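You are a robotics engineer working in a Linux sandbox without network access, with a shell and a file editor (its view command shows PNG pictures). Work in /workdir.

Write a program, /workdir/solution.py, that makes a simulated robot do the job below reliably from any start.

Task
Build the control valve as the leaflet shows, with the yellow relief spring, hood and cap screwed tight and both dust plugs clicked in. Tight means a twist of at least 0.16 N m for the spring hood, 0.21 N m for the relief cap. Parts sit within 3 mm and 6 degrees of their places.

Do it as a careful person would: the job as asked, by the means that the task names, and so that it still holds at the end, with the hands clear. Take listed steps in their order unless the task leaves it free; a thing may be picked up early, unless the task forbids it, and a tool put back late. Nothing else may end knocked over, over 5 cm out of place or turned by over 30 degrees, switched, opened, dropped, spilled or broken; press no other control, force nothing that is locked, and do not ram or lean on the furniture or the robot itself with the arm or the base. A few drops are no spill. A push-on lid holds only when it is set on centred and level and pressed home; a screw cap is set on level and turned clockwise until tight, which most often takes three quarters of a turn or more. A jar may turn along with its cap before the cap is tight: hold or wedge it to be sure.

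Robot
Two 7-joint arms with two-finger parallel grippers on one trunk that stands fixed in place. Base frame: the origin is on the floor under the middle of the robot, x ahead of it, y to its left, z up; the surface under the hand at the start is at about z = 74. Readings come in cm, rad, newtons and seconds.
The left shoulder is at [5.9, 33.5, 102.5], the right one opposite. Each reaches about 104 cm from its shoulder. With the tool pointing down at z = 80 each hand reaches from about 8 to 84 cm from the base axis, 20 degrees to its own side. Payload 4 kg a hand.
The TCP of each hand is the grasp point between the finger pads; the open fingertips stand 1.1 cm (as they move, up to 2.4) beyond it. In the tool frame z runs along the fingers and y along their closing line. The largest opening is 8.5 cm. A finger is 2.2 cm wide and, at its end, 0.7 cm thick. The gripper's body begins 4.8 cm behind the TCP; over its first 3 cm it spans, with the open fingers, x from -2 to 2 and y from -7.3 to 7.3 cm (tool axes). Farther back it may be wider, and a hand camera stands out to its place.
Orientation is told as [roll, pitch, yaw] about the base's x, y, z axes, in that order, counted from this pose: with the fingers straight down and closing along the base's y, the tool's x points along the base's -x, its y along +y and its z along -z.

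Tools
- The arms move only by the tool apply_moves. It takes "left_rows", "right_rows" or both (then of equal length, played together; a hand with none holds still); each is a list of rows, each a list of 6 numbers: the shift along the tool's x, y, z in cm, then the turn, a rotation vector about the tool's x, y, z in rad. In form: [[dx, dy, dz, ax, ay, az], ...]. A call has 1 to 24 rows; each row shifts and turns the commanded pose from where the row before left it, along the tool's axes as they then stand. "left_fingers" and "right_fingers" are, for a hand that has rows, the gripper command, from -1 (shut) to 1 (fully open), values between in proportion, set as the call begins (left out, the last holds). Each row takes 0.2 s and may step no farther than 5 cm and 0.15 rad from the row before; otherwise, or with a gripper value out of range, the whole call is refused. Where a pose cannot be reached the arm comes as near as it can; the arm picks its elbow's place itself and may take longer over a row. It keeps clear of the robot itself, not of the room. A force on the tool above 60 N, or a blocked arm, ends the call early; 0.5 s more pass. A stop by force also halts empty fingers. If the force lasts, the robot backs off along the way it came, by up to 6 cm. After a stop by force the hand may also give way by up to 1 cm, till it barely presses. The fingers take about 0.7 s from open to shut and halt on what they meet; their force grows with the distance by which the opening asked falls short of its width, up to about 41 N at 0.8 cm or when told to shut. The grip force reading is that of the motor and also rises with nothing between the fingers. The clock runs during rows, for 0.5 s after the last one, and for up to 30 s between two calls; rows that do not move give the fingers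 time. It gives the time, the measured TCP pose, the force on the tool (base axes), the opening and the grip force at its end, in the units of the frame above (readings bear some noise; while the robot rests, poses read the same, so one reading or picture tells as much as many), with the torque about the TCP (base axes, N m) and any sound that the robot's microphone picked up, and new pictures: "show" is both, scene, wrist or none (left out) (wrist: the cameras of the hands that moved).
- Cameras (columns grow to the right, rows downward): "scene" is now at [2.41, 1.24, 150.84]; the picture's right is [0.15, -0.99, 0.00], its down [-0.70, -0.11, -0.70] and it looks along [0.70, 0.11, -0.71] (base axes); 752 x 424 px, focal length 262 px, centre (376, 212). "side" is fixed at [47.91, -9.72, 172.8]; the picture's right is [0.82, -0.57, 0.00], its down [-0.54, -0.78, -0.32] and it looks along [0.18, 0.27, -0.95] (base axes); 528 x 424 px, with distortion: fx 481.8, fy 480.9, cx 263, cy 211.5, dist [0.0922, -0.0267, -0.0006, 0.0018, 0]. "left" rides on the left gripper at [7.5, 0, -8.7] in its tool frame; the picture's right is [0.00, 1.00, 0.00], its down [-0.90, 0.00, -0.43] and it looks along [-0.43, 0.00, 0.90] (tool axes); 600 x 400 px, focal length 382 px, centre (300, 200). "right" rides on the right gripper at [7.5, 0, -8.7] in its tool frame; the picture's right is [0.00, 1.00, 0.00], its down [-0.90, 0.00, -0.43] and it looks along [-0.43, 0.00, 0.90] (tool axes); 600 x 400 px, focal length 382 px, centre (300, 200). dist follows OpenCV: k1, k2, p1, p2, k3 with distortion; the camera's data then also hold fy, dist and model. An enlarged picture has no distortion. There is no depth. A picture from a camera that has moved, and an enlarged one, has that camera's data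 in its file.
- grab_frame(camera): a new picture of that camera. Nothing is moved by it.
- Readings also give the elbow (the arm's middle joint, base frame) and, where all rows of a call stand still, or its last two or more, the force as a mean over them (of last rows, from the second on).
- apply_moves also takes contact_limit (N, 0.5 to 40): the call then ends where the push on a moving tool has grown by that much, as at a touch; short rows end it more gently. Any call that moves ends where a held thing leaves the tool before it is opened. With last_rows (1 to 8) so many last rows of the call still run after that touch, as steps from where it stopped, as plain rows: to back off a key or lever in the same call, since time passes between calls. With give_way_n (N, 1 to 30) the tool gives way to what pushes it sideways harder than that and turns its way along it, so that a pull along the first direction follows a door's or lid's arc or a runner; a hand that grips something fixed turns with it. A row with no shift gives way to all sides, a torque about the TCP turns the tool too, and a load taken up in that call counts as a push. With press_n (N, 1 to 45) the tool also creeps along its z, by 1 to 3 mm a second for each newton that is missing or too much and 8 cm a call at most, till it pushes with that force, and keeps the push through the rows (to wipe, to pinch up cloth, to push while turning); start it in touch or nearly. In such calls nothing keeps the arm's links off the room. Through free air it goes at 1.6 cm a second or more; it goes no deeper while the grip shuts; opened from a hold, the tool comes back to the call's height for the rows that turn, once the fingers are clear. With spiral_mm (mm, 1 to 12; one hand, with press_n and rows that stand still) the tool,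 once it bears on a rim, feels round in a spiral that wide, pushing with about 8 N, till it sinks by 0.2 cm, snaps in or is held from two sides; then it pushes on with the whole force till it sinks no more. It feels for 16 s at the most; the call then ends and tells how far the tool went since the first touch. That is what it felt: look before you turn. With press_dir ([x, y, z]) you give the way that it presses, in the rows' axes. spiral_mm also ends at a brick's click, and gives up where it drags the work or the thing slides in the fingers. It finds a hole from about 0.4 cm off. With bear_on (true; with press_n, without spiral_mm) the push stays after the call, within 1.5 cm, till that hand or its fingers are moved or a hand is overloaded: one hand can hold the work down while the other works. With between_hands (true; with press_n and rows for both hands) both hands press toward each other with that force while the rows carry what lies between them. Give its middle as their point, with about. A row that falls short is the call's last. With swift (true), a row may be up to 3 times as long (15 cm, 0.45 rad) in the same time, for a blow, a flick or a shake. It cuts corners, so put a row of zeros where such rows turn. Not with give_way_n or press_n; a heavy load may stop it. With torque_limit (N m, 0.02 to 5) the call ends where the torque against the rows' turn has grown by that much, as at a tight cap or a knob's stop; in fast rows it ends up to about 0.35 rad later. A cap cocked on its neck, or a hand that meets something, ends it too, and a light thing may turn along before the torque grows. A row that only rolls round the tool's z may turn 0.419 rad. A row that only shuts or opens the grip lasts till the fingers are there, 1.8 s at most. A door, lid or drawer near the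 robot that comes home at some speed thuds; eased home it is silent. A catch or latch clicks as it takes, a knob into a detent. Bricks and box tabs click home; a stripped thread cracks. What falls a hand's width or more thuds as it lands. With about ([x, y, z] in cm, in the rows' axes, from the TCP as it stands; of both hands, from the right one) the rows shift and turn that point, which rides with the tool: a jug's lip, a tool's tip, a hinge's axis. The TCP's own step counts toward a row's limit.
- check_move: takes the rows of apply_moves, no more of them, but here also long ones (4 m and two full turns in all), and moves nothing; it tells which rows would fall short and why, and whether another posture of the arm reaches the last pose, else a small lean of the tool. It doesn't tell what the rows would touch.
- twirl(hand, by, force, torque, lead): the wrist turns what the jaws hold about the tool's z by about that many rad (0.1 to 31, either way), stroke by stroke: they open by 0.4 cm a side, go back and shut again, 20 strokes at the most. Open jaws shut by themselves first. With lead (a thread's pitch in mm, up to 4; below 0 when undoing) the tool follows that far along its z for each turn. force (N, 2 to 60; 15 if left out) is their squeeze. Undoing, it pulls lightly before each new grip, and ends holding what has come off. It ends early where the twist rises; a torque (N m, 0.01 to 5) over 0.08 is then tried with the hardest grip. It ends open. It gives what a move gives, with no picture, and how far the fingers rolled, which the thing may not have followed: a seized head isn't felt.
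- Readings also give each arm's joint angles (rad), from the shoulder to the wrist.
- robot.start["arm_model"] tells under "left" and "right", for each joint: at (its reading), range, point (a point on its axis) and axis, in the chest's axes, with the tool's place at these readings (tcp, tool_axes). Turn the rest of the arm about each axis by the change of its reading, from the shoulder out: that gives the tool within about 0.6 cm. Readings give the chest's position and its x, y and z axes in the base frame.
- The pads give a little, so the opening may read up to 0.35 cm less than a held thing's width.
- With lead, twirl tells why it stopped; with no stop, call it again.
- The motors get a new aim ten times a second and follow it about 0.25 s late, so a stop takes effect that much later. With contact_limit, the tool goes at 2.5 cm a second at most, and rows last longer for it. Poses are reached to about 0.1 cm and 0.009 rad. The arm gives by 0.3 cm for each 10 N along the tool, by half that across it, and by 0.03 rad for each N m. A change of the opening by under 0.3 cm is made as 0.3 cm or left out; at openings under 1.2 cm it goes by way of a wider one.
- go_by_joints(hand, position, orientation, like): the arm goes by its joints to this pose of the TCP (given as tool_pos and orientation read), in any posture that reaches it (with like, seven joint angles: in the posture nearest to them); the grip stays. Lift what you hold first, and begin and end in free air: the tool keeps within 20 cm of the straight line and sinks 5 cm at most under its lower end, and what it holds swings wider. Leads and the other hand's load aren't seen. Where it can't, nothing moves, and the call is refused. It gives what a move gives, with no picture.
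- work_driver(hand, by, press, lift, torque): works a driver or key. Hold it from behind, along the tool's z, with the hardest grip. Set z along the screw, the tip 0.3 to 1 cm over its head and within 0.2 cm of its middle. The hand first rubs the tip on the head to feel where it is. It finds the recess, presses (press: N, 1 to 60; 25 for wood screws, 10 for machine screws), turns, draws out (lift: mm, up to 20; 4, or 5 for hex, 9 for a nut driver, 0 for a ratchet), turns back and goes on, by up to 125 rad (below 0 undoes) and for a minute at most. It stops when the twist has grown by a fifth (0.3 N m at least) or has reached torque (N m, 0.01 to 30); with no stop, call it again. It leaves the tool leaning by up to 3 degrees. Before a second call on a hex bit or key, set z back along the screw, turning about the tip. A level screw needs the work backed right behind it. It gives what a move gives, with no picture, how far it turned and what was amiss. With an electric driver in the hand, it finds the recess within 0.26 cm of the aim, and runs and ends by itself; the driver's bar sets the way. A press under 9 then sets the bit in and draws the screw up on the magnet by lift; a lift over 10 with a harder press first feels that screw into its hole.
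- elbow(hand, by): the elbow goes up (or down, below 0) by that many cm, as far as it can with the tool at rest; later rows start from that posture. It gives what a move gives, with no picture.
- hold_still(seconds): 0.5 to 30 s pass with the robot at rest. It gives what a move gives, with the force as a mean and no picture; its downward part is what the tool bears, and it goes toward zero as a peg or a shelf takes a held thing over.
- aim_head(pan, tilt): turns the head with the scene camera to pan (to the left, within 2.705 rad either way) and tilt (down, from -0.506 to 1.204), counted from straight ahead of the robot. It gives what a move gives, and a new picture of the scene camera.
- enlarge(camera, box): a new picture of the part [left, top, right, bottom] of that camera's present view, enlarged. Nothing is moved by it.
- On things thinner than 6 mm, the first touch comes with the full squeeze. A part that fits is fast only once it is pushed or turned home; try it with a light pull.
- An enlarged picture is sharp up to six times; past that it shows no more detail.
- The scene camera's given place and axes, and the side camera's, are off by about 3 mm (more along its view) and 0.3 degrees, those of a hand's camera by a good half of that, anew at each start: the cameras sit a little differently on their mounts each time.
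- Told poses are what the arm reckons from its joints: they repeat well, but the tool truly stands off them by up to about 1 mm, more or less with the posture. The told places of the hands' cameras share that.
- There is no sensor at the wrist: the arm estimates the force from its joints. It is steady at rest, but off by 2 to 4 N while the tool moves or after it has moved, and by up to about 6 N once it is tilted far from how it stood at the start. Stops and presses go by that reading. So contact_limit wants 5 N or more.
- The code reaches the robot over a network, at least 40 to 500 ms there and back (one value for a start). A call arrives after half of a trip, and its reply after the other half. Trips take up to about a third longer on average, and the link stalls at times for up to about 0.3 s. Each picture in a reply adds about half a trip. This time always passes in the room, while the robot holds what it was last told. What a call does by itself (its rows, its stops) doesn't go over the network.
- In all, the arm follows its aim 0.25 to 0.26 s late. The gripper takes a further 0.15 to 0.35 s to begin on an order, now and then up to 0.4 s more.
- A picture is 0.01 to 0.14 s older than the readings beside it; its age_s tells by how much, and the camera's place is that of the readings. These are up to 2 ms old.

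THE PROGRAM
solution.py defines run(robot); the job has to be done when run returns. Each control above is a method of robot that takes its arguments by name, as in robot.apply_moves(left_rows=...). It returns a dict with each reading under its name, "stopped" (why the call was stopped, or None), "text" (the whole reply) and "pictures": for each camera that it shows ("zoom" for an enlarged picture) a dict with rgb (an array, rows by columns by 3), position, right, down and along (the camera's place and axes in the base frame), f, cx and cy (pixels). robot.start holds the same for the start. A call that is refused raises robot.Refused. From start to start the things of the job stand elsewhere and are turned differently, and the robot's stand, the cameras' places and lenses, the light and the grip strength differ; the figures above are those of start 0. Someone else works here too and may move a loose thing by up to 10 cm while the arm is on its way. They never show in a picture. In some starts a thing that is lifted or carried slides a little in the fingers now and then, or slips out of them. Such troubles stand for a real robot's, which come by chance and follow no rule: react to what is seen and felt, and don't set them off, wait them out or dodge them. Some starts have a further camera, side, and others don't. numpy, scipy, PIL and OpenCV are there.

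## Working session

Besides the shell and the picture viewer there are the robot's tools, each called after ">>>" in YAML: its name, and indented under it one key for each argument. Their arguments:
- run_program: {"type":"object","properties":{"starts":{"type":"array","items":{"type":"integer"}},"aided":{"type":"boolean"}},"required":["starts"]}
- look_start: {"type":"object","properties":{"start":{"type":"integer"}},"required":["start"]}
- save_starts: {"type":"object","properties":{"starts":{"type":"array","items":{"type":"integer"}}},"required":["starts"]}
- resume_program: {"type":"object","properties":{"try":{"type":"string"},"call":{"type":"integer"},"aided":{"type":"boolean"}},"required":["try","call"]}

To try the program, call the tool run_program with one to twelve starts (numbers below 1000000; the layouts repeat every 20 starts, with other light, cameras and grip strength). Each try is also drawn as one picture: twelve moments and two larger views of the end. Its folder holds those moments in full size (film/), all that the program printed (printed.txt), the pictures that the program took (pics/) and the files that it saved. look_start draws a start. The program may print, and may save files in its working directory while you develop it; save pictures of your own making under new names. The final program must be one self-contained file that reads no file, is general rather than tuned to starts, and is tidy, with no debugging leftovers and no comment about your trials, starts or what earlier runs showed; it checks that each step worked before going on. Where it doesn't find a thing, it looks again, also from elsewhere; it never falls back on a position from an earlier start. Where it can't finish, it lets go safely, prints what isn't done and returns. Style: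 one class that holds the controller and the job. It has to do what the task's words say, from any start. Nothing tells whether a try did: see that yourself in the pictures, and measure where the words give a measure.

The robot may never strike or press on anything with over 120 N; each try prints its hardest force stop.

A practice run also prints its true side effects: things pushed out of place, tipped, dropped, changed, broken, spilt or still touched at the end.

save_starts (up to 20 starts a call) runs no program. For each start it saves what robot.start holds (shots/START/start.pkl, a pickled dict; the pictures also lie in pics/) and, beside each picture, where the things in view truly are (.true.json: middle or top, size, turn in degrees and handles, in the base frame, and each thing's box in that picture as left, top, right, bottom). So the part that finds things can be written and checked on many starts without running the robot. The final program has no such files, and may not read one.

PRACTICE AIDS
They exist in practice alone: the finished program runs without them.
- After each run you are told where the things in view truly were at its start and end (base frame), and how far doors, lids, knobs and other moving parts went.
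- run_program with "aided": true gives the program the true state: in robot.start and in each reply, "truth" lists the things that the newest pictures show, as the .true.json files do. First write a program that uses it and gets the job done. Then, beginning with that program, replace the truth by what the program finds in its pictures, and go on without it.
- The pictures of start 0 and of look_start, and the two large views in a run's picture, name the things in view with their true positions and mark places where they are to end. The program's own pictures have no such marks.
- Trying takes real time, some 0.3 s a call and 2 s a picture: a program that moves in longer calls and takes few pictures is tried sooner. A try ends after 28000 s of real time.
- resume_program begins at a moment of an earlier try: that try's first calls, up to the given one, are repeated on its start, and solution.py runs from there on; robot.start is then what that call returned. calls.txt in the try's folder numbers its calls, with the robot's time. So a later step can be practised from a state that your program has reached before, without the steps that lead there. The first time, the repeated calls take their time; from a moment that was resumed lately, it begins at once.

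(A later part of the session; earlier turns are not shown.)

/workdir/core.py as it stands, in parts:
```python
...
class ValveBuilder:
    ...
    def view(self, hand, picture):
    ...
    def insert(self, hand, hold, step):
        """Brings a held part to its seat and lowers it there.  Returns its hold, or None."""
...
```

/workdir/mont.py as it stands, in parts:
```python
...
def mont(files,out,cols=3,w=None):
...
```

```bash
cd /workdir && cp core.py core_old.py && cp dev.py dev_old.py && mkdir -p src && cat > src/a_head.py <<'E'
"""Builds the control valve as the leaflet shows.

All lengths are in cm, angles in rad.  The hands grasp with a lean, camera on the far side, so that they
reach far enough and look down on the work.  Things are found and measured by laying their outlines over
the edges in the hand cameras' pictures.
"""
from types import SimpleNamespace as Record

import cv2
import numpy as np
from scipy.spatial.transform import Rotation

UP = np.array([0.0, 0.0, 1.0])
HANDS = ("left", "right")
SIDE = {"left": 1, "right": -1}
READING_ZERO = np.diag([-1.0, 1.0, -1.0])
FLIP = np.diag([1.0, -1.0, -1.0])
STILL = [0.0] * 6

# The robot.
WRIST_BEHIND_TCP = 31.0
EASY_REACH, FULL_REACH = 69.5, 72.3
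PAD_HALF_WIDTH = 1.1
FULL_OPENING = 8.5
GAP = 1.2
CAMERA_DOWN = 0.44
AZIMUTHS = np.radians(np.arange(-172.5, 173, 7.5))
LEANS = (0.25, 0.33, 0.41, 0.5, 0.6, 0.7, 0.8)
STROKE = np.pi / 3
LEAD = 0.15 / (2 * np.pi)

# The valve body and its surroundings: heights over the table, half sizes, places along the body's length.
TABLE_ABOUT = 74.0
BODY_TOP, PLATE_TOP, BOARD_TOP = 7.4, 1.0, 2.4
BODY_HALF, PLATE_HALF, BOARD_HALF = (2.79, 9.76), (4.7, 12.3), (7.0, 8.5)
LEAFLET_TOP, LEAFLET_LEAN = 26.5, 0.5
SEATS = {"P": 7.77, "spool": 3.18, "relief": -3.18, "T": -7.77}
PORT_RADIUS = 0.89
CELL = 0.25

# Colours as ranges of hue, saturation and brightness, the finger pads being a grey of 100.
COLOURS = {
    "steel": ((-60, 0.0, 55), (300, 0.13, 999)), "black": ((-60, 0.0, 0), (300, 0.4, 75)),
    "red": ((-15, 0.5, 30), (12, 1.0, 999)), "copper": ((13, 0.5, 40), (27, 1.0, 999)),
    "brass": ((33, 0.54, 50), (52, 1.0, 999)), "green": ((75, 0.28, 30), (160, 1.0, 999)),
    "blue": ((205, 0.48, 40), (240, 1.0, 999)), "paint": ((200, 0.22, 30), (235, 1.0, 999)),
    "wood": ((24, 0.33, 50), (38, 0.58, 999)),
}


def shape(profile, bore=(), hexagon=None, **more):
    """A turned shape: outer profile and bore as (radius, height), and a hexagon as (corner radius, height)."""
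    radius = hexagon[0] if hexagon else max(r for r, _ in profile)
    return Record(profile=profile, bore=list(bore), hexagon=hexagon, radius=radius, height=profile[-1][1], **more)


def part(profile, bore=(), hexagon=None, *, colour, take, width, rises=(0.0,), tilts=(np.pi / 2,)):
    """A part.  The fingertips take it at a height where it has a width.  It stands with its foot at one of the
    rises over what bears it, or has fallen over by one of the tilts."""
    return shape(profile, bore, hexagon, colour=colour, take=take, width=width, rises=rises, tilts=tilts)


def tube(outer, inner, height):
    return [(outer, 0), (outer, height)], [(inner, height), (inner, 0)]


NECKS = {"spool": shape([(1.5, 0), (1.5, 0.9), (1.4, 1.0)], [(0.9, 1.0), (0.81, 0.91)]),
         "relief": shape([(1.1, 0), (1.1, 1.1), (1.0, 1.2)], [(0.7, 1.2), (0.61, 1.11)])}
PLUG = [(0.85, 0), (0.85, 0.9), (1.2, 0.9), (1.2, 1.82), (1.12, 1.9)]
EITHER_WAY = (np.pi / 2, np.pi)
PARTS = {
    "hood": part([(1.85, 0), (1.85, 5.68), (1.73, 5.8)], [(1.5, 0)], colour="black", take=3.1, width=3.7,
                 tilts=EITHER_WAY),
    "cap": part([(1.45, 0), (1.45, 3.2), (1.4, 3.4), (1.1, 3.7)], [(1.1, 0)], (1.67, 3.2), colour="brass",
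                take=1.2, width=2.9, tilts=EITHER_WAY),
    "red plug": part(PLUG, colour="red", take=1.15, width=2.4, tilts=EITHER_WAY),
    "blue plug": part(PLUG, colour="blue", take=1.15, width=2.4, tilts=EITHER_WAY),
    "collar": part(*tube(1.15, 0.54, 0.8), colour="brass", take=0.2, width=2.3),
    "washer": part(*tube(1.53, 1.18, 0.3), colour="copper", take=-0.3, width=3.06, rises=(0.8, 0.0), tilts=()),
    "centring spring": part(*tube(0.82, 0.56, 2.3), colour="red", take=0.6, width=1.65),
    "yellow spring": part(*tube(0.55, 0.34, 2.92), colour="brass", take=1.3, width=1.1),
    "green spring": part(*tube(0.55, 0.34, 2.92), colour="green", take=1.3, width=1.1),
    "spool": part([(0.7, 0), (0.8, 0.1), (0.8, 3.0), (0.6, 3.05), (0.6, 3.7), (0.8, 3.75), (0.8, 4.8), (0.6, 4.85),
                   (0.6, 5.55), (0.8, 5.6), (0.8, 6.7), (0.7, 6.8), (0.5, 6.8), (0.5, 10.9), (0.4, 11.0)],
                  colour="steel", take=8.6, width=1.0, rises=(-1.9, 0.0)),
    "poppet": part([(0.25, 0), (0.6, 0.45), (0.6, 1.4), (0.5, 1.5), (0.3, 1.5), (0.3, 4.1), (0.2, 4.2)],
                   colour="steel", take=2.8, width=0.6, tilts=(1.68,)),
}

# The leaflet's steps.  Heights of the part's foot over the body's top: where it begins to enter, and where it rests.
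STEPS = [Record(name=name, seat=seat, entry=entry, rest=rest) for name, seat, entry, rest in (
    ("spool", "spool", 1.0, -5.8), ("collar", "spool", 5.2, 1.0), ("centring spring", "spool", 5.2, 1.8),
    ("collar", "spool", 5.2, 4.2), ("hood", "spool", 5.2, 0.6),
    ("poppet", "relief", 1.2, -1.2), ("yellow spring", "relief", 3.0, 0.3), ("washer", "relief", 3.3, 0.0),
    ("cap", "relief", 3.3, 0.9), ("red plug", "P", 0.0, -0.2), ("blue plug", "T", 0.0, -0.2))]
E
cat > src/b_geom.py <<'E'


def turn(vector):
    return Rotation.from_rotvec(vector).as_matrix()


def turn_between(start, end):
    """The rotation vector, in base axes, that takes one set of axes to another."""
    return Rotation.from_matrix(end @ start.T).as_rotvec()


def unit(vectors):
    return vectors / np.linalg.norm(vectors, axis=-1, keepdims=True)


def wrapped(angle):
    return (angle + np.pi) % (2 * np.pi) - np.pi


def heading(azimuth):
    return np.array([np.cos(azimuth), np.sin(azimuth), 0.0])


def posed(azimuth, tilt=0.0):
    """The axes of a thing whose top is tilted toward an azimuth."""
    cos, sin, along, across = np.cos(tilt), np.sin(tilt), heading(azimuth), heading(azimuth + np.pi / 2)
    return np.column_stack([cos * along - sin * UP, across, sin * along + cos * UP])


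def leaning(azimuth, lean):
    """Tool axes with the camera toward an azimuth and the fingers leaning that way."""
    return posed(azimuth, -lean) @ FLIP


def attitude(axes):
    """The azimuth and the lean of tool axes."""
    azimuth = np.arctan2(axes[0, 1], -axes[1, 1])
    return azimuth, np.arctan2(axes[:, 2] @ heading(azimuth), -axes[2, 2])


def thing(name, foot, azimuth=0.0, tilt=0.0):
    """A part as it stands or lies in the room."""
    return Record(name=name, foot=foot, azimuth=azimuth, tilt=tilt, axes=posed(azimuth, tilt))


def middle_of(item):
    return item.foot + PARTS[item.name].height / 2 * item.axes[:, 2]


def resting(name, spot, azimuth, tilt, rise=0.0):
    """A part whose middle is over a spot, and whose lowest point is higher than that by rise."""
    part = PARTS[name]
    lowest = min(z * np.cos(tilt) - r * abs(np.sin(tilt)) for r, z in part.profile)
    return thing(name, spot - part.height / 2 * np.sin(tilt) * heading(azimuth) + (rise - lowest) * UP, azimuth, tilt)


def fingertip(opening):
    """How far the fingertips stand beyond the TCP; the fingers swing on links."""
    return 2.41 + np.sqrt(5.71 ** 2 - (opening / 2 - 0.57) ** 2) - 5.71


def hand_boxes(opening):
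    """The hand as boxes (low corner, high corner) in tool axes; the fingers and the palm come first."""
    y, tip = opening / 2, fingertip(opening)
    finger = [(1.1, y, y + 0.7, tip - 3.8, tip), (0.75, y + 0.7, y + 1.3, tip - 3.9, tip - 0.6),
              (1.95, y + 0.1, y + 1.7, tip - 5.6, tip - 3.8), (1.35, y + 1.7, y + 3.4, tip - 5.7, tip - 4.1),
              (1.95, max(y - 0.3, 0), min(y + 4.3, 7.3), tip - 7.4, tip - 5.6)]
    boxes = [((-x, min(s * a, s * b), c), (x, max(s * a, s * b), d)) for x, a, b, c, d in finger for s in (1, -1)]
    span = min(6.2 + 0.4 * y, 7.3)
    boxes += [((-2, -span, -9), (2, span, -4.8)), ((-5.2, -1.9, -13), (-3, 1.9, -8.5)),
              ((-3.8, -3.8, -14), (3.8, 3.8, -9.3)), ((6.2, -2, -11.8), (9.7, 2, -7.9)),
              ((-4.7, -4.7, -31), (7.5, 4.7, -14))]
    return np.array(boxes)


def hand_points(opening):
    """Points all over the hand's surface, in tool axes."""
    points = []
    for low, high in hand_boxes(opening):
        spacing = 0.7 if high[2] > -4.5 else 1.6
        ticks = [np.linspace(a, b, int(np.ceil((b - a) / spacing)) + 1) for a, b in zip(low, high)]
        grid = np.stack(np.meshgrid(*ticks), axis=-1).reshape(-1, 3)
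        points.append(grid[((grid == low) | (grid == high)).any(axis=1)])
    return np.vstack(points)


def block(centre, azimuth, half, top, rounding=0.0):
    """An obstacle as a rounded box that stands on the table."""
    return [centre[0], centre[1], azimuth, half[0], half[1], rounding, top]


def post(foot, radius, top):
    return block(foot, 0.0, (0.0, 0.0), top, radius)


def beside(points, blocks):
    """How far each point is outside each block, seen from above."""
    x, y, angle, half_x, half_y, rounding, _ = np.transpose(blocks)
    dx, dy = points[:, :1] - x, points[:, 1:2] - y
    out_x = np.abs(dx * np.cos(angle) + dy * np.sin(angle)) - half_x
    out_y = np.abs(dy * np.cos(angle) - dx * np.sin(angle)) - half_y
    return np.hypot(out_x.clip(0), out_y.clip(0)) + np.maximum(out_x, out_y).clip(max=0) - rounding


def clearance(points, blocks):
    """How far points stay from the blocks that rise above the lowest of them."""
    blocks = blocks[(blocks[:, 6] > points[:, 2].min()) & (beside(points[::20], blocks).min(axis=0) < 8)]
    if not len(blocks):
        return np.inf
    points = points[points[:, 2] < blocks[:, 6].max() + 3]
    aside, above = beside(points, blocks), points[:, 2:] - blocks[:, 6]
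    return float((np.hypot(aside.clip(0), above.clip(0)) + np.maximum(aside, above).clip(max=0)).min())


def ring(centre, radius, axes=np.eye(3), count=40):
    """Points and tangents of a circle about the third of the axes."""
    angle = np.linspace(0, 2 * np.pi, count, endpoint=False)
    cos, sin = np.cos(angle)[:, None], np.sin(angle)[:, None]
    return centre + radius * (cos * axes[:, 0] + sin * axes[:, 1]), cos * axes[:, 1] - sin * axes[:, 0]


def line(start, end, count):
    """Points and tangents of a straight edge."""
    start, end = np.asarray(start, float), np.asarray(end, float)
    share = (np.arange(count)[:, None] + 0.5) / count
    return start + share * (end - start), np.tile(unit(end - start), (count, 1))


def joined(edges):
    return np.vstack([edge[0] for edge in edges]), np.vstack([edge[1] for edge in edges])


def outline(form, foot, axes, eye):
    """The edges of a shape that an eye sees: its rims and its flanks."""
    seen = axes.T @ (eye - foot)
    off_axis = np.hypot(*seen[:2])
    steepness = off_axis / np.linalg.norm(seen)
    profile, edges = form.profile, []
    if form.hexagon:
        profile, (radius, top) = profile[2:], form.hexagon
        corners = ring(np.zeros(3), radius, count=6)[0]
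        for corner, neighbour in zip(corners, np.roll(corners, 1, axis=0)):
            edges += [line(corner + z * UP, neighbour + z * UP, 8) for z in (0, top)]
            edges.append(line(corner, corner + top * UP, int(2 + 12 * steepness)))
    edges += [ring(z * UP, r) for r, z in profile + form.bore]
    for (r0, z0), (r1, z1) in zip(profile, profile[1:]):
        if r0 == r1 and z1 - z0 > 0.5 and off_axis > 1.2 * r0:
            count = int(np.clip(20 * (z1 - z0) * steepness / np.sqrt(r0), 2, 24))
            for sign in (1, -1):
                out = r0 * heading(np.arctan2(seen[1], seen[0]) + sign * np.arccos(r0 / off_axis))
                edges.append(line(out + z0 * UP, out + z1 * UP, count))
    points, tangents = joined(edges)
    points, tangents = foot + points @ axes.T, tangents @ axes.T
    clear = ~behind_shape(points, eye, form, foot, axes)
    return points[clear], tangents[clear]


def radius_at(form, z):
    radii, heights = np.transpose(form.profile)
    return np.interp(z, heights + 1e-6 * np.arange(len(heights)), radii)


def behind_shape(points, eye, form, foot, axes):
    """Which of the points a shape hides from an eye."""
    way = (points[:, None] + unit(eye - points)[:, None] * np.geomspace(0.05, 12, 48)[:, None] - foot) @ axes
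    r, z = np.hypot(way[..., 0], way[..., 1]), way[..., 2]
    outer, inner = radius_at(form, z), form.bore[-1][0] if len(form.bore) > 1 else -1
    if form.hexagon:
        off_flat = np.arctan2(way[..., 1], way[..., 0]) % (np.pi / 3) - np.pi / 6
        outer = np.where(z < form.hexagon[1], outer / np.cos(off_flat), outer)
    return ((z > 0.01) & (z < form.height - 0.01) & (r < outer - 0.015) & (r > inner + 0.015)).any(axis=1)


def behind_boxes(points, eye, boxes):
    """Which of the points are hidden from an eye by boxes, all in the boxes' axes."""
    cuts = (boxes[:, :, None] - points) / (eye - points + 1e-9)
    enter, leave = cuts.min(axis=1).max(axis=2), cuts.max(axis=1).min(axis=2)
    return ((enter < leave) & (leave > 0) & (enter < 1)).any(axis=0)


def marrow(item):
    """Points within a part's material."""
    part = PARTS[item.name]
    inner = part.bore[-1][0] if len(part.bore) > 1 else 0
    return np.vstack([ring(item.foot + z * item.axes[:, 2], (radius_at(part, z) + inner) / 2, item.axes, 8)[0]
                      for z in np.linspace(0.2, 1, 5) * part.height])


def frame(item):
    """Points that frame a part."""
    part = PARTS[item.name]
    return np.vstack([ring(item.foot + z * item.axes[:, 2], part.radius, item.axes, 8)[0] for z in (0, part.height)])


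def project(view, points):
    local = (points - view.eye) @ view.axes
    return view.centre + view.f * local[..., :2] / local[..., 2:]


def back_project(view, pixels, height):
    rays = np.column_stack([(pixels - view.centre) / view.f, np.ones(len(pixels))]) @ view.axes.T
    return view.eye + rays * (height - view.eye[2]) / rays[:, 2:]


def sample(image, pixels):
    """An image's values at pixels; zero outside it."""
    count = pixels.size // 2
    rows = np.resize(pixels, (count // 1024 + 1, 1024, 2)).astype(np.float32)
    values = cv2.remap(image, rows, None, cv2.INTER_LINEAR, borderValue=0)
    return values.reshape(-1, *image.shape[2:])[:count].reshape(pixels.shape[:-1] + image.shape[2:])


def layers(image):
    """A picture's colours, and its edges as vectors at twice their angle: by strength, and by sureness."""
    soft = cv2.GaussianBlur(image, (0, 0), 1.0)
    dx, dy = (cv2.Sobel(soft, cv2.CV_32F, *order) / 3.2 for order in ((1, 0), (0, 1)))
    energy = (dx * dx + dy * dy).sum(axis=2, keepdims=True)
    energy += max(4 * np.median(energy), 16)
    direction = np.dstack([(dx * dx - dy * dy).sum(axis=2), 2 * (dx * dy).sum(axis=2)])
    colours = cv2.cvtColor(soft, cv2.COLOR_RGB2HSV)
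    colours[..., 0] = (colours[..., 0] + 60) % 360 - 60
    return dict(image=soft, colours=colours, edges=direction / energy ** 0.7 / 4, sure=direction / energy)


def coloured(view, colour):
    low, high = COLOURS[colour]
    return ((view.colours >= low) & (view.colours <= high)).all(axis=2).astype(np.float32)


def crossings(view, points, tangents):
    """Where edge points lie in a picture, their normals there, and these at twice their angle."""
    pixels = project(view, points)
    normals = unit(project(view, points + 1e-3 * tangents) - pixels)[:, ::-1] * [1, -1]
    return pixels, normals, np.column_stack([normals[:, 0] ** 2 - normals[:, 1] ** 2, 2 * normals.prod(axis=1)])


def match(view, edges, motions, reach, pull=0.0):
    """Finds how far along each motion (a shift of each point per unit) the edges match the picture best.

    The search is a swarm of guesses that narrows as the picture sharpens; pull favours small motions.
    """
    points, reach = edges[0], np.asarray(reach, float)
    if len(points) < 12:
        return 0 * reach
    pixels, normals, doubled = crossings(view, *edges)
    flow = np.stack([(project(view, points + 1e-3 * motion) - pixels) * 1e3 * far
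                     for motion, far in zip(motions, reach)])
    across = (flow * normals).sum(axis=2)
    spreads, ways = np.linalg.eigh(across @ across.T / len(points))
    spreads = np.sqrt(np.maximum(spreads, 1e-9))
    blur = 1.0
    while np.prod(np.maximum(2 * spreads / blur, 1)) > 1500:
        blur *= 1.3
    random = np.random.default_rng(0)
    guesses = np.vstack([np.zeros(len(reach)), random.uniform(-1, 1, (3000, len(reach)))])
    while True:
        field = cv2.GaussianBlur(view.edges, (0, 0), blur) if blur > 0.6 else view.edges
        scores = (sample(field, pixels + np.tensordot(guesses, flow, 1)) * doubled).sum(axis=2).mean(axis=1)
        scores -= pull * scores.max() * (guesses ** 2).sum(axis=1)
        best = guesses[np.argsort(-scores)[:60 if blur > 1 else 8]]
        if blur < 0.1:
            return best[0] * reach
        scatter = random.normal(size=(600, len(reach))) * np.minimum(blur / spreads, 0.4) @ ways.T
        guesses = np.vstack([best, np.clip(best[np.arange(600) % len(best)] + scatter, -1, 1)])
        blur *= 0.6


def support(view, edges):
    """The share of the edge points that lie on an edge of the picture that runs the same way."""
    if len(edges[0]) < 12:
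        return 0.0
    pixels, normals, doubled = crossings(view, *edges)
    near = pixels + np.array([-1.0, 0.0, 1.0])[:, None, None] * normals
    return float(((sample(view.sure, near) * doubled).sum(axis=2).max(axis=0) > 0.6).mean())
E
cat > tmp/det.py <<'E'
import sys,glob,pickle,time; sys.path.insert(0,'.')
exec(open('src/a_head.py').read()+open('src/b_geom.py').read())
TRUE={'spool':'valve spool','collar':'spring collar','centring spring':'centring spring','hood':'spring hood','poppet':'relief poppet','yellow spring':'yellow relief spring','green spring':'green relief spring','washer':'copper washer','cap':'relief cap','red plug':'red dust plug','blue plug':'blue dust plug'}
def load(k):
    d=pickle.load(open(glob.glob(f'runs/01[45]_start{k}/survey.pkl')[0],'rb')); V=[]
    for x in d['views']:
        v=Record(**x); im=v.image.astype('f4'); P=np.array([[1.1,y,z] for y in(-.4,.4) for z in np.linspace(-.5,1.8,10)])
        im=im*100/np.median(sample(im,project(v,v.tool+P@v.tool_axes.T)),axis=0); v.__dict__.update(layers(im)); V.append(v)
    return V,d
def visible(view,points,slack=0.,body=None):
    pixels=project(view,points); border=2+slack*view.f/np.linalg.norm(points-view.eye,axis=1,keepdims=True)
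    clear=((pixels>border)&(pixels<np.array(view.image.shape[1::-1])-1-border)).all(axis=1)
    boxes=hand_boxes(view.opening)[:11]+[[-slack/2],[slack/2]]
    clear[clear]=~behind_boxes((points[clear]-view.tool)@view.tool_axes,(view.eye-view.tool)@view.tool_axes,boxes)
    return clear
if __name__=='__main__':
  ims=[]
  for k in range(20):
    V,d=load(k); V=V[2:]; c=d['body'].centre; table=c[2]-BODY_TOP
    G=np.stack(np.meshgrid(np.arange(-30,21,CELL),np.arange(-52,52,CELL),[0],indexing='ij'),axis=-1)[:,:,0]+[c[0],c[1],table]
    P=G.reshape(-1,3); t0=time.time()
    tot=np.zeros((len(P),3)); w=np.zeros(len(P))+1e-6
    for v in V:
        ok=visible(v,P,.6); tot[ok]+=sample(v.image,project(v,P[ok])); w[ok]+=1
    im=(tot/w[:,None]).reshape(G.shape)[::-1,::-1,::-1]; ims.append(np.clip(im,0,255).astype('u1'))
  from mont import mont
  mont(ims,'tmp/m.png',4); print(time.time()-t0)
E
python3 tmp/det.py
```

```text
0.36651611328125
```

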